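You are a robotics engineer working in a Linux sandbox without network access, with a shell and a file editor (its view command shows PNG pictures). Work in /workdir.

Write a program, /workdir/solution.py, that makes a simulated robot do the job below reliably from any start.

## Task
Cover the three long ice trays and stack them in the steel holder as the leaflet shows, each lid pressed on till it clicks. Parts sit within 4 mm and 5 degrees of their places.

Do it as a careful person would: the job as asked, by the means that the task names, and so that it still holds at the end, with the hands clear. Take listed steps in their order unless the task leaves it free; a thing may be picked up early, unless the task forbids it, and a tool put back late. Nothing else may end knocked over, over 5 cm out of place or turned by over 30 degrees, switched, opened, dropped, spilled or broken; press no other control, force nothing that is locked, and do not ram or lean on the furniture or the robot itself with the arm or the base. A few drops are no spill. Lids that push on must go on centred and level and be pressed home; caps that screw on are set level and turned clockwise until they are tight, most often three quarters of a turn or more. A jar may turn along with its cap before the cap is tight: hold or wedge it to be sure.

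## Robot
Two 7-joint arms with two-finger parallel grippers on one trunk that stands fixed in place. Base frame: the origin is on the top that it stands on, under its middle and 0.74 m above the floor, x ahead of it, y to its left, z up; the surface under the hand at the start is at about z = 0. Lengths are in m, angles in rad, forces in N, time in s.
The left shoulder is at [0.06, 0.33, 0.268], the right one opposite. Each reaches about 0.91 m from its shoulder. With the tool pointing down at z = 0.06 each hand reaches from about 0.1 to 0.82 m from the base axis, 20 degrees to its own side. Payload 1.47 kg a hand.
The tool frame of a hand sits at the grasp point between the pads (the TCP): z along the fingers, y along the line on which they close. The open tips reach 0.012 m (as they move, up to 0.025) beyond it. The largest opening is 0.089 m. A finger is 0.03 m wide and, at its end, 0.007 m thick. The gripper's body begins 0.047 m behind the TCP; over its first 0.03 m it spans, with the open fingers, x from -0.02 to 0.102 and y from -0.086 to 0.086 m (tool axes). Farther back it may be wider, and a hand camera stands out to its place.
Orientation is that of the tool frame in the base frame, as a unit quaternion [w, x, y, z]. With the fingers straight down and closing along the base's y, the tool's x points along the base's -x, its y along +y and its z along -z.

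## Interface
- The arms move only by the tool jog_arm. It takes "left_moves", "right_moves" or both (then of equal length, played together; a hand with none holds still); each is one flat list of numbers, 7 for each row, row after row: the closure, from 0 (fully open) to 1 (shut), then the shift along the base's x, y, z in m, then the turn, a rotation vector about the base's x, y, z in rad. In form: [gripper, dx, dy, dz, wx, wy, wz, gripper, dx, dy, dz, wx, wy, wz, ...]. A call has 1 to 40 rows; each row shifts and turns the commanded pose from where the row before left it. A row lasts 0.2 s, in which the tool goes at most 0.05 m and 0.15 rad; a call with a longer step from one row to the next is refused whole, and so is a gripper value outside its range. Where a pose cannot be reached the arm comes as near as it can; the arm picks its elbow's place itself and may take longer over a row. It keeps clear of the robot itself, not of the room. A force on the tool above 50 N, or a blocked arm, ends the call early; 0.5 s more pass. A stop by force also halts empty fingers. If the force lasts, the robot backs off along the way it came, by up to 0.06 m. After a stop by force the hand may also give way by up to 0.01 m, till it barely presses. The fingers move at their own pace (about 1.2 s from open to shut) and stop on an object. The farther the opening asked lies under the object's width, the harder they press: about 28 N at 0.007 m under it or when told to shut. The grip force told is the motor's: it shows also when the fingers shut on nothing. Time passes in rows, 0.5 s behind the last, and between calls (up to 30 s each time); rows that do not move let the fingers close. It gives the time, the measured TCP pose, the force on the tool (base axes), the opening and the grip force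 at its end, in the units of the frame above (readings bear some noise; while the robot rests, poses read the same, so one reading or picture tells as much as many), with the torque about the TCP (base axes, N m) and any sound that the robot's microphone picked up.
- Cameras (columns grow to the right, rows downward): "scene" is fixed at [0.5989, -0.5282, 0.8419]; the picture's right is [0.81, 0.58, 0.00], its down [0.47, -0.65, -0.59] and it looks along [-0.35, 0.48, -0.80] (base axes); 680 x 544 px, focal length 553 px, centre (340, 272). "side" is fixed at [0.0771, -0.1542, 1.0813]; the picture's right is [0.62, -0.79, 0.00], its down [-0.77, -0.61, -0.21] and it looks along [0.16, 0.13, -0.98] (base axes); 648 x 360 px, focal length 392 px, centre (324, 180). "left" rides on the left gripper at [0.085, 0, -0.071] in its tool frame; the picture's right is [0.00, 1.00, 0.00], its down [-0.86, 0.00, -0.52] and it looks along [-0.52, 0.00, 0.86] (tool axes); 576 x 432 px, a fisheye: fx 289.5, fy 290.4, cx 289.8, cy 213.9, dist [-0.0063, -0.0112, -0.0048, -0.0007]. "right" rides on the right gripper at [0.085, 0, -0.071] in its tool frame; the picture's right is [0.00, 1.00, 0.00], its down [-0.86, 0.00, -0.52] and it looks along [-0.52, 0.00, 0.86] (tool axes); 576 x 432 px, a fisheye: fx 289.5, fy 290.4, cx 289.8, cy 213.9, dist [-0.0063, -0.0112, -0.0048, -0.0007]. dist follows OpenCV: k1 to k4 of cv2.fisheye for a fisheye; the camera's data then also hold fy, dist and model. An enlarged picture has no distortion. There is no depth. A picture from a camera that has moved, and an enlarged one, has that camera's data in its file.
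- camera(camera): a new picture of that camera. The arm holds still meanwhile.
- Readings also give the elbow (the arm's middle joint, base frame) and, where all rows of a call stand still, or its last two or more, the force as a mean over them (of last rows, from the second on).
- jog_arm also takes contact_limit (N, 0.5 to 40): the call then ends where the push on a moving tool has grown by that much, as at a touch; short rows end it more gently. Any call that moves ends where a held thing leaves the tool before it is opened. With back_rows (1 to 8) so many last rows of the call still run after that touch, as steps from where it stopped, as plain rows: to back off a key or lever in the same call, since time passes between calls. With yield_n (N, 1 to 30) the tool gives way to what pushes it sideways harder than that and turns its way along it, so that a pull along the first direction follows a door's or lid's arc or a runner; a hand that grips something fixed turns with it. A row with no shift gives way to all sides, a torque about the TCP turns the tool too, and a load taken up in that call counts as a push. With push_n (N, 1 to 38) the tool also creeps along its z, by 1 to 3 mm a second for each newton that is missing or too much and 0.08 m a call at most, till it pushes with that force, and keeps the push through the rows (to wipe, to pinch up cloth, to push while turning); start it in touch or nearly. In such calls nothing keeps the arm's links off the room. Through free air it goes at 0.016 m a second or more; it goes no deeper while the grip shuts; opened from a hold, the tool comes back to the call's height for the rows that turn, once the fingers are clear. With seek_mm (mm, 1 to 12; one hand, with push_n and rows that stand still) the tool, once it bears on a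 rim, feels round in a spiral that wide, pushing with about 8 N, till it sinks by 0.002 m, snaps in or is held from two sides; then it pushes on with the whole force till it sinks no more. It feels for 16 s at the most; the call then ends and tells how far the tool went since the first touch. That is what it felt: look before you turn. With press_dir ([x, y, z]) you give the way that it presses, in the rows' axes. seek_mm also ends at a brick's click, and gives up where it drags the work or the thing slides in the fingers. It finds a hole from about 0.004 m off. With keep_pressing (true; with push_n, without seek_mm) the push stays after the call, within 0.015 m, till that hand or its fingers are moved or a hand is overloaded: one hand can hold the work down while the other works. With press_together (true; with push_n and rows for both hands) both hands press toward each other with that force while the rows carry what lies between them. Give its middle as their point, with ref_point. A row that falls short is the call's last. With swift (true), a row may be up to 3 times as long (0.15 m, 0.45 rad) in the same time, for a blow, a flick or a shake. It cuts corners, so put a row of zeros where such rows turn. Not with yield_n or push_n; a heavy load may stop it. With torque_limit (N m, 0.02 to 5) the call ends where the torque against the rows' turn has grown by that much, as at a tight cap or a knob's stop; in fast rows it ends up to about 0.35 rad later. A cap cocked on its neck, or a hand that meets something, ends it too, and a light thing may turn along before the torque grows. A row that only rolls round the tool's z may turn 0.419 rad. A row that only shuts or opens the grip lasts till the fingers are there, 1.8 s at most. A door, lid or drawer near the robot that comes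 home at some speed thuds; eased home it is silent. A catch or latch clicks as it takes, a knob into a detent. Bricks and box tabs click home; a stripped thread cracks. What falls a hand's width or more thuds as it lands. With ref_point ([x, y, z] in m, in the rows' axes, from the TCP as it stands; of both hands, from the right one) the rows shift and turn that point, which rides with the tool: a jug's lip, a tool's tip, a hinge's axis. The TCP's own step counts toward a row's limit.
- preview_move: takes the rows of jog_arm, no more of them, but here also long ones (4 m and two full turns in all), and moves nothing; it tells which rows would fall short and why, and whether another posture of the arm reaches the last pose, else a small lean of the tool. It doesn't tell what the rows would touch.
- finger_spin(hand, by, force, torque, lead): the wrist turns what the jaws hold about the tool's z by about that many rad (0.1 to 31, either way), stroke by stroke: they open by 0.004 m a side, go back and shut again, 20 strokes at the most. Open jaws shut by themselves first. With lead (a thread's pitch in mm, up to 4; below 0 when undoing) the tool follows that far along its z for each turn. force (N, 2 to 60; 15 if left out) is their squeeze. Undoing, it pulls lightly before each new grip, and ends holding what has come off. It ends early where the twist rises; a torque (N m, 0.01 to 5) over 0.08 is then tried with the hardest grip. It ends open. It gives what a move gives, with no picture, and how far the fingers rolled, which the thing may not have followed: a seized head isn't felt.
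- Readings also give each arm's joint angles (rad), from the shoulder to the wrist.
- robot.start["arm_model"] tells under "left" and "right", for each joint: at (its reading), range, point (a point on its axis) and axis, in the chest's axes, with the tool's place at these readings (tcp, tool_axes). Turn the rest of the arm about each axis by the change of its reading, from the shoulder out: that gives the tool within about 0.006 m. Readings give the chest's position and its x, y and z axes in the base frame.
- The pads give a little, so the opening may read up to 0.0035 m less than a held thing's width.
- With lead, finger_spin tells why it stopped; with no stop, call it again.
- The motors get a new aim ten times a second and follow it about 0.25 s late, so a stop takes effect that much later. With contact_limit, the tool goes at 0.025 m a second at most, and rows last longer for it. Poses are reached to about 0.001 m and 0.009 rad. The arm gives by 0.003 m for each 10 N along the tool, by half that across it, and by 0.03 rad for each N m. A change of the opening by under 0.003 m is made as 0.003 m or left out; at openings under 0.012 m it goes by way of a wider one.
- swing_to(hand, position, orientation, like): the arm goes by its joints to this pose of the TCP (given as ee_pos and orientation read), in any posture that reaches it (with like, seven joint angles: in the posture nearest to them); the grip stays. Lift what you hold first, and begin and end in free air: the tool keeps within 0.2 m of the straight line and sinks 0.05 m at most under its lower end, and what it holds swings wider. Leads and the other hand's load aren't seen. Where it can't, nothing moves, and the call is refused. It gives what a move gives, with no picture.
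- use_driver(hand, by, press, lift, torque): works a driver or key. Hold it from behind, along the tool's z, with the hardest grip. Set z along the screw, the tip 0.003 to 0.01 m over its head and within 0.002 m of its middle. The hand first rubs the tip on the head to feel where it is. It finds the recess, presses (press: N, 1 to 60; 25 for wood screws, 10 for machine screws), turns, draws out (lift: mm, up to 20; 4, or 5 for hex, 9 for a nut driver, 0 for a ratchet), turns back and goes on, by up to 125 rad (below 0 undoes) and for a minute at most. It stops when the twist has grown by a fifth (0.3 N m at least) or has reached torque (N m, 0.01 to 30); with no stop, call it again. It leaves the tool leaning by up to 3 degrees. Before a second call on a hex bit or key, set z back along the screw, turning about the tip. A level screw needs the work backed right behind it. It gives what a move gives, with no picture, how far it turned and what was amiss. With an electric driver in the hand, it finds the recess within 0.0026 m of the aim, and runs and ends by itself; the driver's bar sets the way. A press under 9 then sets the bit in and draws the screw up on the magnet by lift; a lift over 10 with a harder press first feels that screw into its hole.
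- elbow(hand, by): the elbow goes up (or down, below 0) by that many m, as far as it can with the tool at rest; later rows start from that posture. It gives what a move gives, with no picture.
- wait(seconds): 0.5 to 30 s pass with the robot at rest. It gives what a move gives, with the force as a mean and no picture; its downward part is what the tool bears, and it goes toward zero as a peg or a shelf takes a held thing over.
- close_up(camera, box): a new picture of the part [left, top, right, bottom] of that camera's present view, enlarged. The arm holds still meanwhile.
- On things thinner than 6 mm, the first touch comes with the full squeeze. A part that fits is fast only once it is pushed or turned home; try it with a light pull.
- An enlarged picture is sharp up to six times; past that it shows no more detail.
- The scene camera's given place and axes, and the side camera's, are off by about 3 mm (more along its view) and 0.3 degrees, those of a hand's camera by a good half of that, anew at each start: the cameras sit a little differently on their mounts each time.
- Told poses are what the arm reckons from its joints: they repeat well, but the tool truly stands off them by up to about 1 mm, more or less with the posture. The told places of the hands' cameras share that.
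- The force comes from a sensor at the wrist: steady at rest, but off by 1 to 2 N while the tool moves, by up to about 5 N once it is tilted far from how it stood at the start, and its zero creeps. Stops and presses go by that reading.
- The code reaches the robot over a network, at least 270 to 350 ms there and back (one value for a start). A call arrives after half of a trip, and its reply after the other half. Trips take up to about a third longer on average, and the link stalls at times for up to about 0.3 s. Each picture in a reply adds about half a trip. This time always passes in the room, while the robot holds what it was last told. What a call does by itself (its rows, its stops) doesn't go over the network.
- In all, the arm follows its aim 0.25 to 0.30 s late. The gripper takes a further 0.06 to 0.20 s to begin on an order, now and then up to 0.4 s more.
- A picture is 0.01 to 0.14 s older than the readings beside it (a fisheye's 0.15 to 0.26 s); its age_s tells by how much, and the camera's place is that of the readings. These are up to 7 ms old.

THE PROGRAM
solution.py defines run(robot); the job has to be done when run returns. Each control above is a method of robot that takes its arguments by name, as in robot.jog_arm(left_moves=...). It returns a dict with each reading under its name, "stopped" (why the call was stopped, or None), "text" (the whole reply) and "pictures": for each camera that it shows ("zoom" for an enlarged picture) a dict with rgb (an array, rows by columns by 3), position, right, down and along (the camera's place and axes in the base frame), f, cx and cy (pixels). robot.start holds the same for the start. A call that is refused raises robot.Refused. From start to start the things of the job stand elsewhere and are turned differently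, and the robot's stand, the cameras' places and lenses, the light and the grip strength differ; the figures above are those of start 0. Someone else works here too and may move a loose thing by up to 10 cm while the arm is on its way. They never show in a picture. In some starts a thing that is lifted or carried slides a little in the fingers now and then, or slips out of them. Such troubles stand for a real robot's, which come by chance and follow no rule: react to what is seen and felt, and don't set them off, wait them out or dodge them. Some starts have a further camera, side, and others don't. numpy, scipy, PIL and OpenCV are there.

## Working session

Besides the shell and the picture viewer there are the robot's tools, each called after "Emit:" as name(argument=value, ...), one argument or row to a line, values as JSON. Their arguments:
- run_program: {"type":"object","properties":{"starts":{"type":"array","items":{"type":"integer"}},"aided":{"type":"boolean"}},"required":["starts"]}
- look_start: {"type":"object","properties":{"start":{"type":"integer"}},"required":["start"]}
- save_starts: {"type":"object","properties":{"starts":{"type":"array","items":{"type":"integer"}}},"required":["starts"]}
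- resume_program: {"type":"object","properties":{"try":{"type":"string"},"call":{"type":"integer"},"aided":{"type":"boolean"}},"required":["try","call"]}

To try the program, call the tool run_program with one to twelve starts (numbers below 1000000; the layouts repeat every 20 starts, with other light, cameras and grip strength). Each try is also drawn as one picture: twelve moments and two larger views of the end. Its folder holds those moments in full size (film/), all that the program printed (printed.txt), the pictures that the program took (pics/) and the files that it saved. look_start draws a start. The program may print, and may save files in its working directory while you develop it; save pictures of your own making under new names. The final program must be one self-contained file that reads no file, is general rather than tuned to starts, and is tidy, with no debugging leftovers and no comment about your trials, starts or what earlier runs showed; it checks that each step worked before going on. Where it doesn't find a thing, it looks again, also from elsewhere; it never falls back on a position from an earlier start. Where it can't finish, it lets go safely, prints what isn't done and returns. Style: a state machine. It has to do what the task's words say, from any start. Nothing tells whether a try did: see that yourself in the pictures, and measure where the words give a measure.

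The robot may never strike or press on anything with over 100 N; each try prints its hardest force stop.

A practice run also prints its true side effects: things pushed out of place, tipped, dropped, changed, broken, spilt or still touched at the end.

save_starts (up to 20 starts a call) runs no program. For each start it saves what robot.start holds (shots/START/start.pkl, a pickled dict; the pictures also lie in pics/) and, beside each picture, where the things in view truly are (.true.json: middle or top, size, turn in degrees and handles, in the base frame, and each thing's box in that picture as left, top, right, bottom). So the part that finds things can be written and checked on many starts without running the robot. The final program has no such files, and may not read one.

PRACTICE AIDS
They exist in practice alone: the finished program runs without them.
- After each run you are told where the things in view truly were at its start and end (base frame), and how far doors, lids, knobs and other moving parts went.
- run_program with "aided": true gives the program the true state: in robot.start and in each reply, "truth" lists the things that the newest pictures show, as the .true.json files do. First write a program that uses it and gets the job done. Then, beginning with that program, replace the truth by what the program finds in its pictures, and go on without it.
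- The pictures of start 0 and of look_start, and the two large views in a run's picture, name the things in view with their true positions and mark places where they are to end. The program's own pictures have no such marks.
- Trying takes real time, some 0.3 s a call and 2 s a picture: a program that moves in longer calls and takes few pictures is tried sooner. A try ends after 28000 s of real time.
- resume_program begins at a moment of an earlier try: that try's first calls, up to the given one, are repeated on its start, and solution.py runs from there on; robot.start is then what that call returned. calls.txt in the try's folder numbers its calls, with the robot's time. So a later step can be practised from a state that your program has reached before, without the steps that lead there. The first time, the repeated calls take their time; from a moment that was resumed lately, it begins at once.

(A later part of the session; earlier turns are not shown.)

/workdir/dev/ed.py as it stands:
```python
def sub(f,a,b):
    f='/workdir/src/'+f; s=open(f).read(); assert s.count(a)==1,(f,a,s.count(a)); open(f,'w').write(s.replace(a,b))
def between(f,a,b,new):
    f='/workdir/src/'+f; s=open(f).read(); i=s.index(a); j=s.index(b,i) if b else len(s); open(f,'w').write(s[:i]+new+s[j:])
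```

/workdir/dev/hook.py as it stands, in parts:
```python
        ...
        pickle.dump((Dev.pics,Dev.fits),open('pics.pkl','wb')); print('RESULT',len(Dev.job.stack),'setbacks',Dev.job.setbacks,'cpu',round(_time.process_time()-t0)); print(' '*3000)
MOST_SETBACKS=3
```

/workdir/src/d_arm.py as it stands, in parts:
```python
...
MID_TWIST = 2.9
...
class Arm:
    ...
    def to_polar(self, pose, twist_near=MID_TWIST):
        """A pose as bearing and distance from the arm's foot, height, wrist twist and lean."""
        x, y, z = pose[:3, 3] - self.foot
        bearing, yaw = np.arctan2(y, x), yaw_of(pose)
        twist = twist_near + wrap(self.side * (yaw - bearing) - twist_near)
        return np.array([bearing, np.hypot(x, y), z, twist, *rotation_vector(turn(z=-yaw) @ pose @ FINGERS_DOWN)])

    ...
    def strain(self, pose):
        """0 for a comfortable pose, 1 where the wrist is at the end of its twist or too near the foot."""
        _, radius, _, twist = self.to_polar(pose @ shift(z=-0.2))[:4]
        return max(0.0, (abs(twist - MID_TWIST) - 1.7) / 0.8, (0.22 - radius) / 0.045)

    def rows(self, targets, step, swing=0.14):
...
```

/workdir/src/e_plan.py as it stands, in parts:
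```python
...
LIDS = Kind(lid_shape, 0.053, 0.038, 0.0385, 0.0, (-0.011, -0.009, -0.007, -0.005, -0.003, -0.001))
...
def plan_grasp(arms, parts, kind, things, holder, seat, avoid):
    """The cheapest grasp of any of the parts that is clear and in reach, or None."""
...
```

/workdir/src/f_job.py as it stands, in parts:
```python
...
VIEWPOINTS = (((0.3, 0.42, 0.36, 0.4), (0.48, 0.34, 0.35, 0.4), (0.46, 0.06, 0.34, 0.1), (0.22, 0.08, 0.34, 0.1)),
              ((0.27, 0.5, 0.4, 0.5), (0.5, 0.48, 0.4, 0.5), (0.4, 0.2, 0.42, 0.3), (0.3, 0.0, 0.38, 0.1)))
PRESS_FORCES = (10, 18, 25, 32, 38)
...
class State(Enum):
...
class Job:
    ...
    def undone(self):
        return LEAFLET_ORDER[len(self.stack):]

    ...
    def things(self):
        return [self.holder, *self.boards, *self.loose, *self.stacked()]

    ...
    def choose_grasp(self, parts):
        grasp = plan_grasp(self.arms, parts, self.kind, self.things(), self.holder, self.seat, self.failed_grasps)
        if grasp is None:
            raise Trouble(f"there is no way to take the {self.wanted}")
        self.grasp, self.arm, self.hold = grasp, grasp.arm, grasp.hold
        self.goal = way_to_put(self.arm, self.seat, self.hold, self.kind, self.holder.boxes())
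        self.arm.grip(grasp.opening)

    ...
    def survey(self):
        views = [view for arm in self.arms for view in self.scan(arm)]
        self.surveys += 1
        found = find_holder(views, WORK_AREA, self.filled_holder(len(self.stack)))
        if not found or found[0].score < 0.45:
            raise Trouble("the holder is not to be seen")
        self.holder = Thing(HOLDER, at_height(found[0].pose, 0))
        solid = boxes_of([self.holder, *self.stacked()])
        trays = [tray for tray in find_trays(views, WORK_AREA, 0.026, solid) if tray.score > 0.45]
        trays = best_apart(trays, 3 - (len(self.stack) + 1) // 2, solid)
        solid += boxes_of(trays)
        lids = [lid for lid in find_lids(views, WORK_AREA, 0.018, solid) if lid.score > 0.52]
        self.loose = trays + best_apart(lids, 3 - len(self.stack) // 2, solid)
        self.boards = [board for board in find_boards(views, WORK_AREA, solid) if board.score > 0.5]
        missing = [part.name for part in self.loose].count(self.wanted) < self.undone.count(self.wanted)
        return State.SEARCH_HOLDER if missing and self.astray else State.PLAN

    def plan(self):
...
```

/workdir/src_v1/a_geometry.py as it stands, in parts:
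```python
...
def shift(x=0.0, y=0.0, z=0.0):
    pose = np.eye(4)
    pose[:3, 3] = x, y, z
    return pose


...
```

View /workdir/start0/pics/000_scene.png

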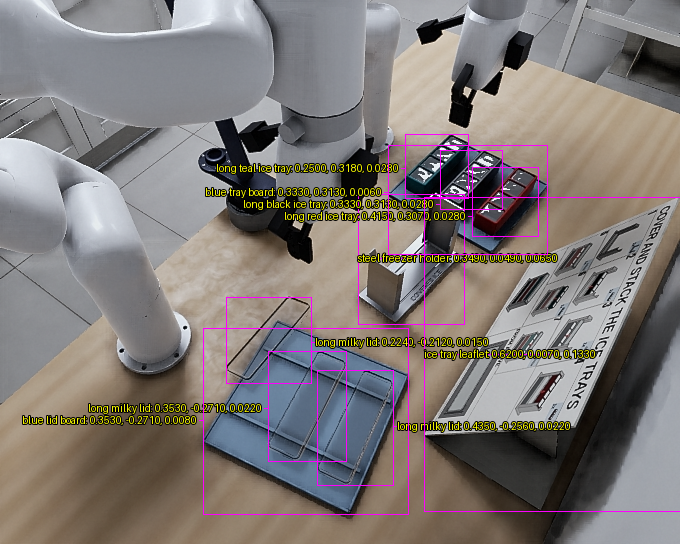

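```bash
cd /workdir && cat dev/e6.py dev/e7.py dev/base.py | cut -c1-220; sed -n 60,190p runs/018_start30/printed.txt | cut -c1-200
```

```text
    h='right'; T0=b.r.start['truth']
    b.note=lambda r,w:None
    L=lambda r:[t for t in r['truth'] if 'milky' in t['name']][1]
    for gap in (0.024,0.028,0.031,0.035,0.038,0.041,0.044):
        t=L(b.last); Tg=tpose(t)@FINGERS_DOWN
        b.grip(h,0.074)
        b.goto(h,shift(z=0.05)@Tg)
        G=shift(z=tip_reach(gap)-0.0085)@Tg
        b.goto(h,G,step=0.02)
        b.grip(h,gap); r=b.r.wait(seconds=1); print('GAP',gap,r[h+'_finger_gap'],r[h+'_grasp_force'],r[h+'_ft_force'],end='')
        b.goto(h,shift(z=0.02)@G,step=0.01)
        r=b.r.wait(seconds=3); print('   up',r[h+'_finger_gap'],r[h+'_grasp_force'],apply(inverse(b.pose(h)),L(r)['centre']).round(3),L(r)['tilt'])
        b.pic(h,f'g{gap}',Box(shift(z=0.02)@tpose(t),np.array([0.1,0.04,0.01])).corners())
        if L(r)['centre'][2]>0.035: b.goto(h,G,step=0.01)
        b.grip(h,0.074)
def main(b):
    park={h:flat(0.3,SG[h]*0.42,0.28,SG[h]*1.57)@FINGERS_DOWN for h in SG}
    for h in SG: b.goto(h,park[h],what='park')
    H=[t for t in b.r.start['truth'] if 'holder' in t['name']][0]
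    for h in SG:
        s=SG[h]
        for i,(x,y,lean) in enumerate([(0.30,0.42,0.5),(0.48,0.34,0.4),(0.46,0.08,0.0),(0.22,0.10,0.0)]):
            b.goto(h,campose(x,s*y,0.34,s*1.57,lean),what='survey')
            b.goto(h,campose(x,s*y,0.34,s*1.57,lean),what='survey')
            if i<2: b.pic(h,f'fingers_{h}{i}',apply(b.pose(h),[[0.016,0.062,0.012],[0.016,-0.062,0.012],[-0.016,0.062,-0.015],[-0.016,-0.062,-0.015]]))
            for j,(cx,cy) in enumerate([(0.22,0.15),(0.43,0.15),(0.22,0.39),(0.43,0.39)]):
                b.pic(h,f'survey_{h}{i}{j}',Box(shift(cx,s*cy,0.02),np.array([0.115,0.13,0])).corners())
        if 1:
          for i,a in enumerate([0.3,1.57,2.8]):
            b.goto(h,shift(*H['centre'][:2])@turn(z=s*a)@campose(-0.1,0,0.3,0,0.1),what='h')
            b.pic(h,f'cal_{h}{i}',Box(tpose(H),np.array(H['size'])/2+0.005).corners())
        b.goto(h,park[h])
import numpy as np, cv2, pickle, time
from scipy.spatial.transform import Rotation as Rot
DOWN = np.array([[-1.,0,0],[0,1,0],[0,0,-1]])
def rz(a): return Rot.from_rotvec([0,0,a]).as_matrix()
def ry(a): return Rot.from_rotvec([0,a,0]).as_matrix()
def rx(a): return Rot.from_rotvec([a,0,0]).as_matrix()
def q2m(q): return Rot.from_quat([q[1],q[2],q[3],q[0]]).as_matrix()
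class B:
    def __init__(s,robot):
        s.r=robot; s.last=robot.start; s.g={'left':0.,'right':0.}; s.n=0
    def pose(s,h): return np.array(s.last[h+'_ee_pos']), q2m(s.last[h+'_orientation'])
    def jog(s,h,rows,**k):
        s.last=s.r.jog_arm(**{h+'_moves':[float(x) for r in rows for x in r]},**k)
        if s.last['stopped'] and not k: print('STOP',s.last['stopped'])
        return s.last
    def goto(s,h,p,R=None,step=0.04,ast=0.13,**k):
        p0,R0=s.pose(h)
        if R is None: R=R0
        d=np.array(p)-p0; w=Rot.from_matrix(R@R0.T).as_rotvec()
        n=int(max(1,np.ceil(np.linalg.norm(d)/step),np.ceil(np.linalg.norm(w)/ast)))
        return s.jog(h,[[s.g[h],*(d/n),*(w/n)]]*n,**k)
    def save(s,name,p):
        pickle.dump(p,open(name+'.pkl','wb'))
    def pic(s,c,name,box=None):
        r=s.r.close_up(camera=c,box=[int(b) for b in box]) if box is not None else s.r.camera(camera=c)
        p=r['pictures']['zoom' if box is not None else c]
        p=dict(p); p['truth']=r.get('truth'); p['read']={k:v for k,v in s.last.items() if k not in('pictures','truth')}
        s.save(name,p); print(name,p['rgb'].shape,p['f'],p['cx'],p['cy'])
        return r
def project(p,X):
    d=np.asarray(X,float)-p['position']
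    x,y,z=d@p['right'],d@p['down'],d@p['along']
    if p.get('model')=='fisheye':
        r=np.hypot(x,y); th=np.arctan2(r,z); k=p['dist']; t2=th*th
        m=th*(1+t2*(k[0]+t2*(k[1]+t2*(k[2]+t2*k[3]))))/np.maximum(r,1e-9)
        return np.stack([p['cx']+p['f']*m*x,p['cy']+p['fy']*m*y],-1)
    return np.stack([p['cx']+p['f']*x/z,p['cy']+p.get('fy',p['f'])*y/z],-1)
def zoomto(b,c,name,X,pad=4):
    r=b.r.camera(camera=c); p=r['pictures'][c]
    u=project(p,X); lo=u.min(0)-pad; hi=u.max(0)+pad
    H,W=p['rgb'].shape[:2]
    return b.pic(c,name,[max(0,lo[0]),max(0,lo[1]),min(W,hi[0]),min(H,hi[1])])
def cube(c,r): return np.array(c)+np.array([[i,j,k] for i in(-1,1) for j in(-1,1) for k in(-1,1)])*np.array(r)
[253s call 158] approach 1
     fit approach 0.79 moved [ 0.1  0.1 -0.1 -0.   0.1 -0.1] ERR [-0.1  0.3 -0.3  0.3  0.7  0. ]
[262s call 161] pick 1
[271s call 165] carry 1
     fit carry 0.77 moved [ 0.1 -1.6  0.  -0.  -0.   0.2] ERR [ 0.3 -1.3  0.   0.3  0.   0. ]
     fit measure_hold 0.86 moved [-0.7  0.1 -2.2 -0.  -0.2  0.2] ERR [ 0.4  0.2 -0.7  0.   0.3  1. ]
     jog {}  | heard thud z 0.2000  F [ 0.   0.2 -0.5] 0.0616 0.1
inject: lid carry [([0.253, -0.295, 0.022], 0), ([0.383, -0.094, 0.048], 0), ([0.433, -0.415, 0.018], 11)]
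carry: the part slipped out of the fingers
[279s call 171] recover 1
[285s call 173] survey 1
       0.00 [383.5 -93.8   0. ] [ 0.5  0.2 -0.  -0.   0.   0. ]
      red tray 0.79 [414.1 172.6  27.4] [ 1.4 -1.3 -0.6  0.1  0.   0. ]
      teal tray 0.70 [250.2 146.3  25.8] [ 1.1 -1.4 -2.2  0.2  0.   0. ]
      lid 0.88 [ 434.1 -414.9   16.9] [-0.  -1.1 -1.1  0.1  8.8 11. ]
      lid 0.80 [ 253.  -294.    21.4] [ 0.9  0.4 -0.6  0.4  0.3  0. ]
       0.74 [ 330.1 -325.6    0.8] [ 0.4  0.1 -7.2  0.5  0.   0. ]
       0.76 [335.  158.6  -1.1] [-0.  -4.1 -7.1  0.2  0.   0. ]
      TRUTH [(' free', [0.383, -0.094, 0.065], -1.0, 0), ('black', [0.383, -0.094, 0.028], -1.0, 0), ('red i', [0.413, 0.171, 0.028], -81.0, 0), ('teal ', [0.249, 0.145, 0.028], -81.0, 0), ('milky', [
[328s call 223] search_holder 1
search_holder: there is no way to take the lid
[328s call 223] recover 1
[354s call 224] survey 1
       0.00 [383.  -94.3   0. ] [ 0.  -0.3 -0.   0.5  0.   0. ]
      red tray 0.81 [414.2 172.8  27.1] [ 1.6 -1.5 -0.9  0.1  0.   0. ]
      teal tray 0.65 [253.1 146.   29.7] [ 0.4 -4.2  1.7  0.   0.   0. ]
      lid 0.78 [ 252.  -295.2   21.6] [-0.6  0.8 -0.4  0.4  0.9  0. ]
      lid 0.62 [ 432.8 -414.5   20. ] [ 0.5  0.2  2.  -0.8  8.8 11. ]
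      lid 0.55 [ 326.5 -420.5    8. ] [  7.5 106.3 -10.   61.3   6.2  11. ]
       0.77 [ 329.6 -325.3    0.7] [ 0.5  0.7 -7.3  0.4  0.   0. ]
       0.72 [335.5 160.3  -0.2] [ 1.6 -4.8 -6.2  0.1  0.   0. ]
      TRUTH [(' free', [0.383, -0.094, 0.065], -1.0, 0), ('black', [0.383, -0.094, 0.028], -1.0, 0), ('red i', [0.413, 0.171, 0.028], -81.0, 0), ('teal ', [0.249, 0.145, 0.028], -81.0, 0), ('milky', [
[398s call 274] plan 1
     grasp right off [-30.   0.  11.] lean -0.00 open 0.074 True strain 0.14
[417s call 276] sight_holder 1
     fit measure_holder 0.80 moved [ 0.1  0.4  0.  -0.  -0.  -0.3] ERR [0.2 0.1 0.  0.2 0.  0. ]
     fit measure_tray 0.73 moved [-0.2  0.2 -0.5 -0.   0.4  0.1] ERR [-0.   0.3 -0.5  0.2  0.4  0. ]
[421s call 278] approach 1
     fit approach 0.74 moved [ 1.6 -0.2 -0.1  0.   0.2 -0.2] ERR [ 1.   0.6 -0.5  0.3  0.8  0. ]
[429s call 281] pick 1
[439s call 286] carry 1
     fit carry 0.70 moved [-0.1  1.4  0.   0.  -0.  -0.2] ERR [ 0.   1.5  0.  -0.   0.   0. ]
     fit measure_hold 0.86 moved [-0.5 -0.1 -1.2  0.  -0.2  0.2] ERR [ 1.1  0.8 -0.8 -0.5  0.2  1. ]
[445s call 290] insert 1
     fit measure_hold 0.98 moved [ 0.4  0.5 -0.3 -0.   0.1 -0.1] ERR [ 1.4  0.4 -0.4 -0.4  0.3  0. ]
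     jog {'contact_limit': 5} row 23 (right hand): the force on the tool changed  | heard None z 0.0809 [-0.3 -0.3 20. ] F [-0.3  0.1 -0.3] 0.0523 25.9
     jog {'contact_limit': 5} row 3 (right hand): the force on the tool changed b | heard None z 0.0796 [-0.1  0.6 18.7] F [-0.2  0.1  1.2] 0.053 26.3
     jog {'contact_limit': 5} row 2 (right hand): the force on the tool changed b | heard None z 0.0792 [-0.4 -0.3 18.3] F [ 1.  -0.5  2.1] 0.053 25.6
     jog {'contact_limit': 5} row 2 (right hand): the force on the tool changed b | heard None z 0.0793 [ 0.   0.1 18.4] F [-0.4 -0.4  1.6] 0.053 25.4
[462s call 299] set_down 1
     jog {'contact_limit': 4} row 2 (right hand): the force on the tool changed b | heard None z 0.0795 [-0.2 -0.3 18.6] F [-0.1 -0.3  1.9] 0.053 26.6
     jog {'contact_limit': 4} row 4 (right hand): the force on the tool changed b | heard None z 0.0793 [-0.4 -0.5 18.4] F [ 0.8 -0.5  2. ] 0.053 26.2
[468s call 303] press_lid 1
     jog {'contact_limit': 3} row 3 (right hand): the force on the tool changed b | heard None z 0.0899 [30.5 -0.4 29. ] F [-0.5 -0.2  1.3] 0.0199 0.0
     jog {'contact_limit': 3} row 3 (right hand): the force on the tool changed b | heard None z 0.0899 [30.5 -0.4 29. ] F [-0.6 -0.3  1.3] 0.0199 0.0
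[481s call 312] retake_lid 1
[498s call 318] insert 1
     fit measure_hold 0.95 moved [ 1.5 -0.1  0.4 -0.  -0.4 -0.1] ERR [ 0.8  0.1 -2.4 -0.5  0.5  0. ]
     jog {'contact_limit': 5} row 17 (right hand): the force on the tool changed  | heard None z 0.1193 [-0.6 -0.  60.4] F [ 1.9  0.1 -0.4] 0.053 25.6
     jog {'contact_limit': 5} row 7 (right hand): the force on the tool changed b | heard None z 0.1143 [ 0.4 -0.3 55.4] F [ 0.7 -0.3 -0.3] 0.053 26.0
     jog {'contact_limit': 5} row 27 (right hand): the force on the tool changed  | heard None z 0.0757 [-0.3 -0.2 16.8] F [ 1.7  0.1 -0.3] 0.053 25.9
[516s call 325] set_down 1
     jog {'contact_limit': 4} row 5 (right hand): the force on the tool changed b | heard None z 0.0717 [-0.1  0.2 12.8] F [ 2.9  0.3 -1.2] 0.053 26.3
     jog {'contact_limit': 4} row 5 (right hand): the force on the tool changed b | heard None z 0.0694 [ 0.1  0.1 10.5] F [ 2.9  0.7 -1.7] 0.053 26.2
     jog {'contact_limit': 4} row 5 (right hand): the force on the tool changed b | heard None z 0.0679 [ 0.1 -0.3  9. ] F [ 3.3  0.2 -1.7] 0.053 25.8
     jog {'contact_limit': 4} row 3 (right hand): the force on the tool changed b | heard None z 0.0674 [ 0.1 -0.4  8.5] F [ 3.3  0.3 -1.6] 0.053 25.8
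[529s call 334] press_lid 1
     jog {'contact_limit': 3} row 3 (right hand): the force on the tool changed b | heard None z 0.0896 [28.4  0.1 30.7] F [-0.3 -0.3  1.4] 0.0199 0.0
     jog {'contact_limit': 3} row 3 (right hand): the force on the tool changed b | heard None z 0.0896 [28.4 -0.1 30.7] F [-0.6 -0.5  1.4] 0.0199 0.0
[539s call 340] retake_lid 1
[556s call 346] insert 1
     fit measure_hold 0.94 moved [ 1.4  0.1 -2.   0.  -0.3 -0.1] ERR [ 1.1 -0.6 -2.6  0.2  0.5  0. ]
[567s call 352] set_down 1
     jog {'contact_limit': 4} row 6 (right hand): the force on the tool changed b | heard None z 0.0735 [ 0.5 -1.2 12.2] F [ 0.7  0.  -1. ] 0.053 25.9
     jog {'contact_limit': 4} row 12 (right hand): the force on the tool changed  | heard None z 0.0611 [-0.4 -0.7 -0.2] F [-0.1 -0.4  1.1] 0.053 25.7
     jog {'contact_limit': 4} row 3 (right hand): the force on the tool changed b | heard None z 0.0609 [-0.2 -0.7 -0.4] F [-0.2 -0.2  1.2] 0.053 25.5
[580s call 360] press_lid 1
     jog {'contact_limit': 3} row 2 (right hand): the force on the tool changed b | heard None z 0.0897 [28.3 -0.6 28.4] F [-0.2 -0.1  1. ] 0.0199 0.2
     jog {'contact_limit': 3} row 2 (right hand): the force on the tool changed b | heard None z 0.0897 [28.3 -0.7 28.4] F [-0.1 -0.3  1. ] 0.0199 0.2
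[589s call 366] retake_lid 1
[607s call 372] insert 1
     fit measure_hold 0.95 moved [ 0.  -0.   0.  -0.  -0.1  0. ] ERR [ 0.2  0.4 -2.6  0.2  0.5  0. ]
[615s call 376] set_down 1
     jog {'contact_limit': 4} row 13 (right hand): the force on the tool changed  | heard None z 0.0587 [-0.3  0.1 -0.7] F [-0.7 -0.4  1.2] 0.053 25.7
     jog {'contact_limit': 4} row 4 (right hand): the force on the tool changed b | heard None z 0.0583 [-0.2  0.3 -1.1] F [-0.7  0.   1. ] 0.053 25.9
[626s call 383] press_lid 1
     jog {'contact_limit': 3} row 3 (right hand): the force on the tool changed b | heard None z 0.0898 [29.4 -0.2 30.4] F [-0.3 -0.3  1.3] 0.0195 0.1
     jog {'contact_limit': 3} row 3 (right hand): the force on the tool changed b | heard None z 0.0898 [29.3 -0.2 30.4] F [-0.5 -0.2  1.2] 0.0195 0.1
[639s call 392] retake_lid 1
retake_lid: the lid does not go onto its seat
[639s call 392] recover 1
[647s call 395] survey 1
       0.00 [381.9 -93.4   0. ] [-0.  -0.4 -0.   0.2  0.   0. ]
      red tray 0.79 [414.  172.5  27.6] [ 1.3 -1.2 -0.4  0.1  0.   0. ]
      teal tray 0.70 [250.1 146.2  25.6] [ 1.  -1.2 -2.4  0.2  0.   0. ]
      lid 0.89 [ 433.7 -414.7   16.7] [ 0.2 -0.7 -1.3 -0.   9.  11. ]
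       0.78 [ 334.3 -327.3    0.4] [ 0.4 -4.4 -7.6  0.5  0.   0. ]
       0.76 [335.2 158.2  -0.6] [-0.5 -4.2 -6.6  0.1  0.   0. ]
      TRUTH [(' free', [0.382, -0.093, 0.065], -1.0, 0), ('black', [0.382, -0.093, 0.028], -1.0, 0), ('red i', [0.413, 0.171, 0.028], -81.0, 0), ('teal ', [0.249, 0.145, 0.028], -81.0, 0), ('milky', [
[690s call 445] search_holder 1
     fit measure_holder 0.79 moved [-0.1 -0.2 -0.  -0.  -0.   0.1] ERR [-0.1 -0.5 -0.   0.2  0.   0. ]
[713s call 449] press_lid 1
     jog {'contact_limit': 3} row 3 (right hand): the force on the tool changed b | heard None z 0.0898 [30.2 -0.7 20.3] F [-0.3 -0.2  0.8] 0.0203 0.2
     jog {'contact_limit': 3} row 3 (right hand): the force on the tool changed b | heard None z 0.0898 [30.2 -0.5 20.3] F [-0.2 -0.2  0.8] 0.0203 0.1
[726s call 455] retake_lid 1
[743s call 461] insert 1
     fit measure_hold 0.97 moved [-3.5 -0.1 -3.6 -0.  -1.1 -0. ] ERR [-5.  -0.4 -4.   0.3  1.1  0. ]
     jog {'contact_limit': 5} row 8 (right hand): the force on the tool changed b | heard None z 0.1594 [-1.2 -0.2 86.9] F [ 0.3 -0.7  0.3] 0.0534 26.1
     jog {'contact_limit': 5} row 4 (right hand): the force on the tool changed b | heard None z 0.1573 [ 0.6 -0.4 84.8] F [-1.8 -0.3 -0.2] 0.0534 25.9
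     jog {'contact_limit': 5} row 3 (right hand): the force on the tool changed b | heard None z 0.1572 [ 0.7 -0.5 84.7] F [-1.1 -0.6  0.3] 0.0534 26.2
insert: the lid did not go down into the holder
[754s call 469] recover 1
[754s call 469] set_aside 1
[770s call 475] recover 1
[776s call 478] survey 1
       0.00 [381.3 -93.2   0. ] [-0.7 -0.2 -0.   0.4  0.   0. ]
      red tray 0.80 [414.3 172.6  26.9] [ 1.4 -1.6 -1.1  0.   0.   0. ]
      teal tray 0.66 [252.2 146.6  27.6] [ 1.  -3.4 -0.4  0.2  0.   0. ]
      lid 0.77 [ 315.9 -317.4   21.4] [ 1.1  1.7 -0.6  0.6  1.4  0. ]
      lid 0.70 [ 432.6 -414.3   19.5] [ 0.8  0.3  1.5 -0.7  9.  11. ]
       0.77 [ 329.4 -325.2    0.9] [ 0.5  0.9 -7.1  0.5  0.   0. ]
       0.76 [335.5 160.1  -0.5] [ 1.4 -4.7 -6.5 -0.1  0.   0. ]
      TRUTH [(' free', [0.382, -0.093, 0.065], -1.0, 0), ('black', [0.382, -0.093, 0.028], -1.0, 0), ('red i', [0.413, 0.171, 0.028], -81.0, 0), ('teal ', [0.249, 0.145, 0.028], -81.0, 0), ('milky', [
[822s call 528] search_holder 1
     fit measure_holder 0.80 moved [ 0.6 -0.3  0.  -0.  -0.  -0.2] ERR [-0.1 -0.5  0.   0.3  0.   0. ]
[845s call 532] press_lid 1
     jog {'contact_limit': 3} row 13 (right hand): the force on the tool changed  | heard None z 0.0732 [29.5 -0.3  3.7] F [ 0.  -0.2  0.8] 0.0199 0.1
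     jog {'contact_limit': 3} row 2 (right hand): the force on the tool changed b | heard None z 0.0729 [29.3  0.7  3.4] F [ 0.3 -0.7  1.8] 0.0203 0.5
press_lid: there is no lid on the tray
[860s call 538] recover 1
[870s call 541] survey 1
```

```bash
cd /workdir/dev && python3 - <<'E'
from ed import *
sub('f_job.py','((0.27, 0.5, 0.4, 0.5), (0.5, 0.48, 0.4, 0.5), (0.4, 0.2, 0.42, 0.3), (0.3, 0.0, 0.38, 0.1)))','((0.28, 0.3, 0.38, 0.2), (0.44, 0.44, 0.36, 0.3), (0.42, 0.14, 0.36, 0.1), (0.3, 0.02, 0.34, 0.0)))')
sub('d_arm.py','''        """0 for a comfortable pose, 1 where the wrist is at the end of its twist or too near the foot."""
        _, radius, _, twist = self.to_polar(pose @ shift(z=-0.2))[:4]
        return max(0.0, (abs(twist - MID_TWIST) - 1.7) / 0.8, (0.22 - radius) / 0.045)
''','''        """0 for a comfortable pose, 1 with the wrist fully twisted, too near the foot or too far aside."""
        wrist = pose @ shift(z=-0.2)
        _, radius, _, twist = self.to_polar(wrist)[:4]
        return max(0.0, (abs(twist - MID_TWIST) - 1.7) / 0.8, (0.22 - radius) / 0.045, (abs(wrist[1, 3]) - 0.52) / 0.08)
''')
sub('f_job.py','''        grasp = plan_grasp(self.arms, parts, self.kind, self.things(), self.holder, self.seat, self.failed_grasps)
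''','''        things = [self.holder, *self.boards, *self.loose]
        grasp = plan_grasp(self.arms, parts, self.kind, things, self.holder, self.seat, self.failed_grasps)
''')
sub('f_job.py','''        missing = [part.name for part in self.loose].count(self.wanted) < self.undone.count(self.wanted)
        return State.SEARCH_HOLDER if missing and self.astray else State.PLAN
''','''        missing = self.kind is LIDS or self.wanted not in [part.name for part in self.loose]
        return State.SEARCH_HOLDER if missing and self.astray else State.PLAN
''')
E
cd .. && sed -i 's/^MOST_SETBACKS=3/MOST_SETBACKS=6/' dev/hook.py && ./build.sh dev/hook.py
```

```text
(no output)
```

Emit:
run_program(
  starts=[26,27,28,29,30,31,32,33,34,35,36,37],
  aided=true,
)

```text
start 26: the program ran to its end; ended at 776 s after 456 calls; force stops 0; side effects: none; picture: runs/019_start26/film.png
truly, at the start (base frame, m): steel freezer holder middle [0.376, 0.046, 0.065], turned -12.0 degrees; long black ice tray middle [0.307, 0.32, 0.028], turned -114.0 degrees; long red ice tray middle [0.382, 0.286, 0.028], turned -114.0 degrees; long teal ice tray middle [0.231, 0.355, 0.028], turned -114.0 degrees; long milky lid middle [0.266, -0.291, 0.022], turned -78.0 degrees; long milky lid middle [0.347, -0.286, 0.022], turned 98.0 degrees; long milky lid middle [0.436, -0.27, 0.022], turned 92.0 degrees; blue lid board middle [0.347, -0.274, 0.008], turned -78.0 degrees; ice tray leaflet middle [0.619, 0.025, 0.133], turned -92.0 degrees; blue tray board middle [0.307, 0.32, 0.006], turned -114.0 degrees
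truly, at the end (base frame, m): steel freezer holder middle [0.376, 0.046, 0.065], turned -12.0 degrees; long black ice tray middle [0.377, 0.047, 0.028], turned 168.0 degrees; long red ice tray middle [0.377, 0.047, 0.07], turned 168.0 degrees; long teal ice tray middle [0.378, 0.048, 0.113], turned -12.0 degrees; long milky lid middle [0.378, 0.048, 0.131], turned -12.0 degrees; long milky lid middle [0.377, 0.047, 0.046], turned -12.0 degrees; long milky lid middle [0.377, 0.047, 0.089], turned -12.0 degrees; blue tray board middle [0.307, 0.32, 0.006], turned -114.0 degrees; blue lid board middle [0.347, -0.274, 0.008], turned -78.0 degrees

start 27: the program ran to its end; ended at 659 s after 405 calls; force stops 0; side effects: none; picture: runs/019_start27/film.png
truly, at the start (base frame, m): steel freezer holder middle [0.319, 0.085, 0.065], turned -138.0 degrees; long black ice tray middle [0.373, 0.396, 0.028], turned -91.0 degrees; long red ice tray middle [0.456, 0.395, 0.028], turned -91.0 degrees; long teal ice tray middle [0.29, 0.397, 0.028], turned -91.0 degrees; long milky lid middle [0.233, -0.249, 0.022], turned -82.0 degrees; long milky lid middle [0.315, -0.237, 0.022], turned -82.0 degrees; long milky lid middle [0.431, -0.285, 0.016], turned 94.0 degrees; ice tray leaflet middle [0.615, 0.038, 0.133], turned -89.0 degrees; blue lid board middle [0.315, -0.237, 0.008], turned -82.0 degrees; blue tray board middle [0.373, 0.396, 0.006], turned -91.0 degrees
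truly, at the end (base frame, m): steel freezer holder middle [0.319, 0.085, 0.065], turned -138.0 degrees; long black ice tray middle [0.319, 0.085, 0.028], turned -137.0 degrees; long red ice tray middle [0.32, 0.085, 0.071], turned -137.0 degrees; long teal ice tray middle [0.321, 0.086, 0.113], turned 43.0 degrees; long milky lid middle [0.32, 0.085, 0.089], turned -137.0 degrees; long milky lid middle [0.319, 0.085, 0.047], turned -138.0 degrees; long milky lid middle [0.321, 0.086, 0.132], turned 43.0 degrees; blue tray board middle [0.373, 0.396, 0.006], turned -91.0 degrees; blue lid board middle [0.313, -0.237, 0.008], turned -82.0 degrees

start 28: the program ran to its end; ended at 461 s after 270 calls; force stops 0; side effects: none; picture: runs/019_start28/film.png
truly, at the start (base frame, m): steel freezer holder middle [0.353, -0.082, 0.065], turned 30.0 degrees; long black ice tray middle [0.329, 0.246, 0.028], turned -103.0 degrees; long red ice tray middle [0.41, 0.228, 0.028], turned -103.0 degrees; long teal ice tray middle [0.248, 0.264, 0.028], turned -103.0 degrees; long milky lid middle [0.246, -0.318, 0.022], turned -107.0 degrees; long milky lid middle [0.325, -0.342, 0.022], turned -107.0 degrees; long milky lid middle [0.405, -0.366, 0.022], turned -107.0 degrees; blue lid board middle [0.325, -0.342, 0.008], turned -107.0 degrees; ice tray leaflet middle [0.611, -0.124, 0.133], turned -92.0 degrees; blue tray board middle [0.329, 0.246, 0.006], turned -103.0 degrees
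truly, at the end (base frame, m): steel freezer holder middle [0.353, -0.082, 0.065], turned 30.0 degrees; long black ice tray middle [0.355, -0.082, 0.028], turned -150.0 degrees; long red ice tray middle [0.355, -0.082, 0.071], turned -150.0 degrees; long teal ice tray middle [0.356, -0.081, 0.113], turned -150.0 degrees; long milky lid middle [0.356, -0.081, 0.132], turned -150.0 degrees; long milky lid middle [0.355, -0.082, 0.089], turned -150.0 degrees; long milky lid middle [0.355, -0.082, 0.047], turned -150.0 degrees; blue lid board middle [0.325, -0.342, 0.008], turned -107.0 degrees; blue tray board middle [0.329, 0.246, 0.006], turned -103.0 degrees

start 29: the program ran to its end; ended at 509 s after 283 calls; force stops 0; side effects: none; picture: runs/019_start29/film.png
truly, at the start (base frame, m): steel freezer holder middle [0.36, 0.051, 0.065], turned 174.0 degrees; long black ice tray middle [0.314, 0.273, 0.028], turned -90.0 degrees; long red ice tray middle [0.397, 0.272, 0.028], turned -90.0 degrees; long teal ice tray middle [0.231, 0.273, 0.028], turned -90.0 degrees; long milky lid middle [0.266, -0.31, 0.019], turned -92.0 degrees; long milky lid middle [0.375, -0.199, 0.017], turned 84.0 degrees; long milky lid middle [0.456, -0.323, 0.022], turned -92.0 degrees; blue lid board middle [0.373, -0.32, 0.008], turned -92.0 degrees; ice tray leaflet middle [0.624, -0.048, 0.133], turned -90.0 degrees; blue tray board middle [0.314, 0.273, 0.006], turned -90.0 degrees
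truly, at the end (base frame, m): steel freezer holder middle [0.36, 0.05, 0.065], turned 174.0 degrees; long black ice tray middle [0.36, 0.051, 0.028], turned -6.0 degrees; long red ice tray middle [0.361, 0.051, 0.071], turned -6.0 degrees; long teal ice tray middle [0.361, 0.052, 0.113], turned 174.0 degrees; long milky lid middle [0.361, 0.052, 0.132], turned 174.0 degrees; long milky lid middle [0.361, 0.051, 0.089], turned -6.0 degrees; long milky lid middle [0.36, 0.051, 0.047], turned 174.0 degrees; blue lid board middle [0.373, -0.32, 0.008], turned -92.0 degrees; blue tray board middle [0.314, 0.273, 0.006], turned -90.0 degrees

start 30: the program ran to its end; ended at 499 s after 270 calls; force stops 0; side effects: none; picture: runs/019_start30/film.png
truly, at the start (base frame, m): steel freezer holder middle [0.383, -0.094, 0.065], turned -1.0 degrees; long black ice tray middle [0.331, 0.158, 0.028], turned -81.0 degrees; long red ice tray middle [0.413, 0.171, 0.028], turned -81.0 degrees; long teal ice tray middle [0.249, 0.145, 0.028], turned -81.0 degrees; long milky lid middle [0.253, -0.295, 0.022], turned -112.0 degrees; long milky lid middle [0.33, -0.326, 0.022], turned -112.0 degrees; long milky lid middle [0.433, -0.415, 0.018], turned 97.0 degrees; blue lid board middle [0.33, -0.326, 0.008], turned -112.0 degrees; ice tray leaflet middle [0.607, -0.104, 0.133], turned -90.0 degrees; blue tray board middle [0.331, 0.158, 0.006], turned -81.0 degrees
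truly, at the end (base frame, m): steel freezer holder middle [0.383, -0.094, 0.065], turned -1.0 degrees; long black ice tray middle [0.384, -0.093, 0.028], turned -1.0 degrees; long red ice tray middle [0.384, -0.093, 0.07], turned -1.0 degrees; long teal ice tray middle [0.385, -0.092, 0.113], turned -1.0 degrees; long milky lid middle [0.378, -0.092, 0.138], turned 180.0 degrees; long milky lid middle [0.384, -0.093, 0.046], turned 179.0 degrees; long milky lid middle [0.384, -0.092, 0.089], turned 179.0 degrees; blue lid board middle [0.33, -0.326, 0.008], turned -111.0 degrees; blue tray board middle [0.331, 0.158, 0.006], turned -81.0 degrees

start 31: the program ran to its end; ended at 494 s after 272 calls; force stops 0; side effects: none; picture: runs/019_start31/film.png
truly, at the start (base frame, m): steel freezer holder middle [0.31, -0.024, 0.065], turned 134.0 degrees; long black ice tray middle [0.349, 0.222, 0.028], turned -91.0 degrees; long red ice tray middle [0.432, 0.221, 0.028], turned -91.0 degrees; long teal ice tray middle [0.266, 0.223, 0.028], turned -91.0 degrees; long milky lid middle [0.227, -0.466, 0.02], turned 122.0 degrees; long milky lid middle [0.319, -0.361, 0.022], turned -81.0 degrees; long milky lid middle [0.439, -0.407, 0.019], turned 84.0 degrees; ice tray leaflet middle [0.6, -0.103, 0.133], turned -88.0 degrees; blue lid board middle [0.319, -0.361, 0.008], turned -81.0 degrees; blue tray board middle [0.349, 0.222, 0.006], turned -91.0 degrees
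truly, at the end (base frame, m): steel freezer holder middle [0.31, -0.024, 0.065], turned 134.0 degrees; long black ice tray middle [0.311, -0.024, 0.028], turned -46.0 degrees; long red ice tray middle [0.311, -0.024, 0.071], turned -46.0 degrees; long teal ice tray middle [0.31, -0.024, 0.113], turned -46.0 degrees; long milky lid middle [0.311, -0.024, 0.089], turned -46.0 degrees; long milky lid middle [0.311, -0.024, 0.047], turned -46.0 degrees; long milky lid middle [0.31, -0.024, 0.132], turned 134.0 degrees; blue lid board middle [0.319, -0.361, 0.008], turned -81.0 degrees; blue tray board middle [0.349, 0.222, 0.006], turned -91.0 degrees

start 32: the program ran to its end; ended at 478 s after 270 calls; force stops 0; side effects: none; picture: runs/019_start32/film.png
truly, at the start (base frame, m): steel freezer holder middle [0.293, -0.097, 0.065], turned -36.0 degrees; long black ice tray middle [0.358, 0.192, 0.028], turned -83.0 degrees; long red ice tray middle [0.445, 0.18, 0.028], turned -84.0 degrees; long teal ice tray middle [0.275, 0.183, 0.028], turned -83.0 degrees; long milky lid middle [0.238, -0.354, 0.021], turned -73.0 degrees; long milky lid middle [0.452, -0.42, 0.018], turned -179.0 degrees; long milky lid middle [0.461, -0.252, 0.015], turned -92.0 degrees; blue lid board middle [0.343, -0.374, 0.008], turned -91.0 degrees; blue tray board middle [0.358, 0.192, 0.006], turned -83.0 degrees; ice tray leaflet middle [0.618, -0.071, 0.133], turned -90.0 degrees
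truly, at the end (base frame, m): steel freezer holder middle [0.293, -0.097, 0.065], turned -36.0 degrees; long black ice tray middle [0.294, -0.097, 0.028], turned -36.0 degrees; long red ice tray middle [0.294, -0.097, 0.071], turned -36.0 degrees; long teal ice tray middle [0.294, -0.097, 0.113], turned -36.0 degrees; long milky lid middle [0.294, -0.097, 0.132], turned -36.0 degrees; long milky lid middle [0.294, -0.097, 0.089], turned -36.0 degrees; long milky lid middle [0.294, -0.097, 0.047], turned -36.0 degrees; blue lid board middle [0.343, -0.373, 0.008], turned -91.0 degrees; blue tray board middle [0.358, 0.192, 0.006], turned -83.0 degrees

start 33: the program ran to its end; ended at 642 s after 368 calls; force stops 0; side effects: none; picture: runs/019_start33/film.png
truly, at the start (base frame, m): steel freezer holder middle [0.302, 0.077, 0.065], turned -158.0 degrees; long black ice tray middle [0.274, 0.306, 0.029], turned -112.0 degrees; long red ice tray middle [0.371, 0.303, 0.028], turned -111.0 degrees; long teal ice tray middle [0.215, 0.361, 0.028], turned -111.0 degrees; long milky lid middle [0.196, -0.149, 0.018], turned -152.0 degrees; long milky lid middle [0.321, -0.208, 0.022], turned 77.0 degrees; long milky lid middle [0.379, -0.255, 0.022], turned -106.0 degrees; ice tray leaflet middle [0.568, 0.094, 0.133], turned -91.0 degrees; blue lid board middle [0.299, -0.233, 0.008], turned -106.0 degrees; blue tray board middle [0.293, 0.332, 0.006], turned -111.0 degrees
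truly, at the end (base frame, m): steel freezer holder middle [0.327, 0.074, 0.065], turned -172.0 degrees; long black ice tray middle [0.327, 0.073, 0.028], turned 8.0 degrees; long red ice tray middle [0.327, 0.073, 0.071], turned -172.0 degrees; long teal ice tray middle [0.328, 0.073, 0.113], turned -172.0 degrees; long milky lid middle [0.328, 0.073, 0.132], turned 8.0 degrees; long milky lid middle [0.327, 0.073, 0.047], turned 8.0 degrees; long milky lid middle [0.327, 0.073, 0.089], turned -172.0 degrees; blue tray board middle [0.293, 0.332, 0.006], turned -111.0 degrees; blue lid board middle [0.299, -0.233, 0.008], turned -106.0 degrees

start 34: the program ran to its end; ended at 554 s after 325 calls; force stops 0; side effects: none; picture: runs/019_start34/film.png
truly, at the start (base frame, m): steel freezer holder middle [0.342, -0.102, 0.065], turned -143.0 degrees; long black ice tray middle [0.314, 0.218, 0.028], turned -80.0 degrees; long red ice tray middle [0.396, 0.232, 0.028], turned -80.0 degrees; long teal ice tray middle [0.233, 0.203, 0.028], turned -80.0 degrees; long milky lid middle [0.212, -0.393, 0.017], turned 38.0 degrees; long milky lid middle [0.343, -0.373, 0.022], turned -85.0 degrees; long milky lid middle [0.439, -0.334, 0.021], turned 100.0 degrees; ice tray leaflet middle [0.612, -0.13, 0.133], turned -89.0 degrees; blue lid board middle [0.343, -0.373, 0.008], turned -85.0 degrees; blue tray board middle [0.314, 0.218, 0.006], turned -80.0 degrees
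truly, at the end (base frame, m): steel freezer holder middle [0.342, -0.102, 0.065], turned -143.0 degrees; long black ice tray middle [0.343, -0.103, 0.028], turned -143.0 degrees; long red ice tray middle [0.344, -0.102, 0.071], turned -143.0 degrees; long teal ice tray middle [0.344, -0.102, 0.113], turned -143.0 degrees; long milky lid middle [0.344, -0.102, 0.132], turned 37.0 degrees; long milky lid middle [0.343, -0.103, 0.047], turned 37.0 degrees; long milky lid middle [0.344, -0.102, 0.089], turned -143.0 degrees; blue lid board middle [0.342, -0.373, 0.008], turned -85.0 degrees; blue tray board middle [0.314, 0.218, 0.006], turned -80.0 degrees

start 35: the program ran to its end; ended at 831 s after 521 calls; force stops 0; side effects: none; picture: runs/019_start35/film.png
truly, at the start (base frame, m): steel freezer holder middle [0.283, 0.057, 0.065], turned -150.0 degrees; long black ice tray middle [0.328, 0.298, 0.028], turned -91.0 degrees; long red ice tray middle [0.411, 0.296, 0.028], turned -91.0 degrees; long teal ice tray middle [0.245, 0.299, 0.028], turned -91.0 degrees; long milky lid middle [0.214, -0.277, 0.018], turned 132.0 degrees; long milky lid middle [0.35, -0.225, 0.022], turned -96.0 degrees; long milky lid middle [0.433, -0.234, 0.022], turned -96.0 degrees; ice tray leaflet middle [0.602, 0.083, 0.133], turned -90.0 degrees; blue tray board middle [0.328, 0.298, 0.006], turned -91.0 degrees; blue lid board middle [0.35, -0.225, 0.008], turned -96.0 degrees
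truly, at the end (base frame, m): steel freezer holder middle [0.357, 0.021, 0.065], turned -149.0 degrees; long black ice tray middle [0.358, 0.022, 0.028], turned -149.0 degrees; long red ice tray middle [0.357, 0.023, 0.071], turned -149.0 degrees; long teal ice tray middle [0.358, 0.022, 0.113], turned -149.0 degrees; long milky lid middle [0.358, 0.022, 0.132], turned -149.0 degrees; long milky lid middle [0.357, 0.023, 0.089], turned -149.0 degrees; long milky lid middle [0.358, 0.022, 0.047], turned -149.0 degrees; blue tray board middle [0.328, 0.298, 0.006], turned -91.0 degrees; blue lid board middle [0.35, -0.225, 0.008], turned -96.0 degrees

start 36: the program ran to its end; ended at 476 s after 269 calls; force stops 0; side effects: none; picture: runs/019_start36/film.png
truly, at the start (base frame, m): steel freezer holder middle [0.32, -0.09, 0.065], turned -99.0 degrees; long black ice tray middle [0.273, 0.186, 0.028], turned -91.0 degrees; long red ice tray middle [0.356, 0.184, 0.028], turned -91.0 degrees; long teal ice tray middle [0.19, 0.188, 0.028], turned -91.0 degrees; long milky lid middle [0.184, -0.385, 0.022], turned 85.0 degrees; long milky lid middle [0.285, -0.369, 0.022], turned -107.0 degrees; long milky lid middle [0.361, -0.404, 0.022], turned -103.0 degrees; ice tray leaflet middle [0.549, -0.034, 0.133], turned -91.0 degrees; blue tray board middle [0.273, 0.186, 0.006], turned -91.0 degrees
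truly, at the end (base frame, m): steel freezer holder middle [0.32, -0.09, 0.065], turned -99.0 degrees; long black ice tray middle [0.321, -0.09, 0.028], turned -98.0 degrees; long red ice tray middle [0.321, -0.089, 0.071], turned -98.0 degrees; long teal ice tray middle [0.321, -0.091, 0.113], turned -98.0 degrees; long milky lid middle [0.321, -0.091, 0.132], turned 81.0 degrees; long milky lid middle [0.321, -0.09, 0.047], turned -99.0 degrees; long milky lid middle [0.321, -0.089, 0.089], turned -98.0 degrees; blue lid board middle [0.28, -0.385, 0.008], turned -103.0 degrees; blue tray board middle [0.273, 0.186, 0.006], turned -91.0 degrees

start 37: the program ran to its end; ended at 771 s after 476 calls; force stops 1, the hardest at 50 N; side effects: none; picture: runs/019_start37/film.png
truly, at the start (base frame, m): steel freezer holder middle [0.334, -0.003, 0.065], turned -20.0 degrees; long black ice tray middle [0.354, 0.265, 0.028], turned -79.0 degrees; long red ice tray middle [0.435, 0.281, 0.028], turned -79.0 degrees; long teal ice tray middle [0.272, 0.25, 0.028], turned -79.0 degrees; long milky lid middle [0.232, -0.211, 0.022], turned 70.0 degrees; long milky lid middle [0.321, -0.238, 0.022], turned -96.0 degrees; long milky lid middle [0.413, -0.31, 0.02], turned -114.0 degrees; blue tray board middle [0.354, 0.265, 0.006], turned -79.0 degrees; ice tray leaflet middle [0.624, 0.011, 0.133], turned -91.0 degrees; blue lid board middle [0.321, -0.238, 0.008], turned -96.0 degrees
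truly, at the end (base frame, m): steel freezer holder middle [0.334, -0.003, 0.065], turned -20.0 degrees; long black ice tray middle [0.335, -0.003, 0.028], turned -20.0 degrees; long red ice tray middle [0.336, -0.003, 0.071], turned -20.0 degrees; long teal ice tray middle [0.335, -0.002, 0.113], turned -20.0 degrees; long milky lid middle [0.336, -0.003, 0.089], turned 160.0 degrees; long milky lid middle [0.335, -0.003, 0.047], turned 160.0 degrees; long milky lid middle [0.335, -0.002, 0.132], turned 160.0 degrees; blue tray board middle [0.354, 0.265, 0.006], turned -79.0 degrees; blue lid board middle [0.321, -0.238, 0.008], turned -96.0 degrees
```

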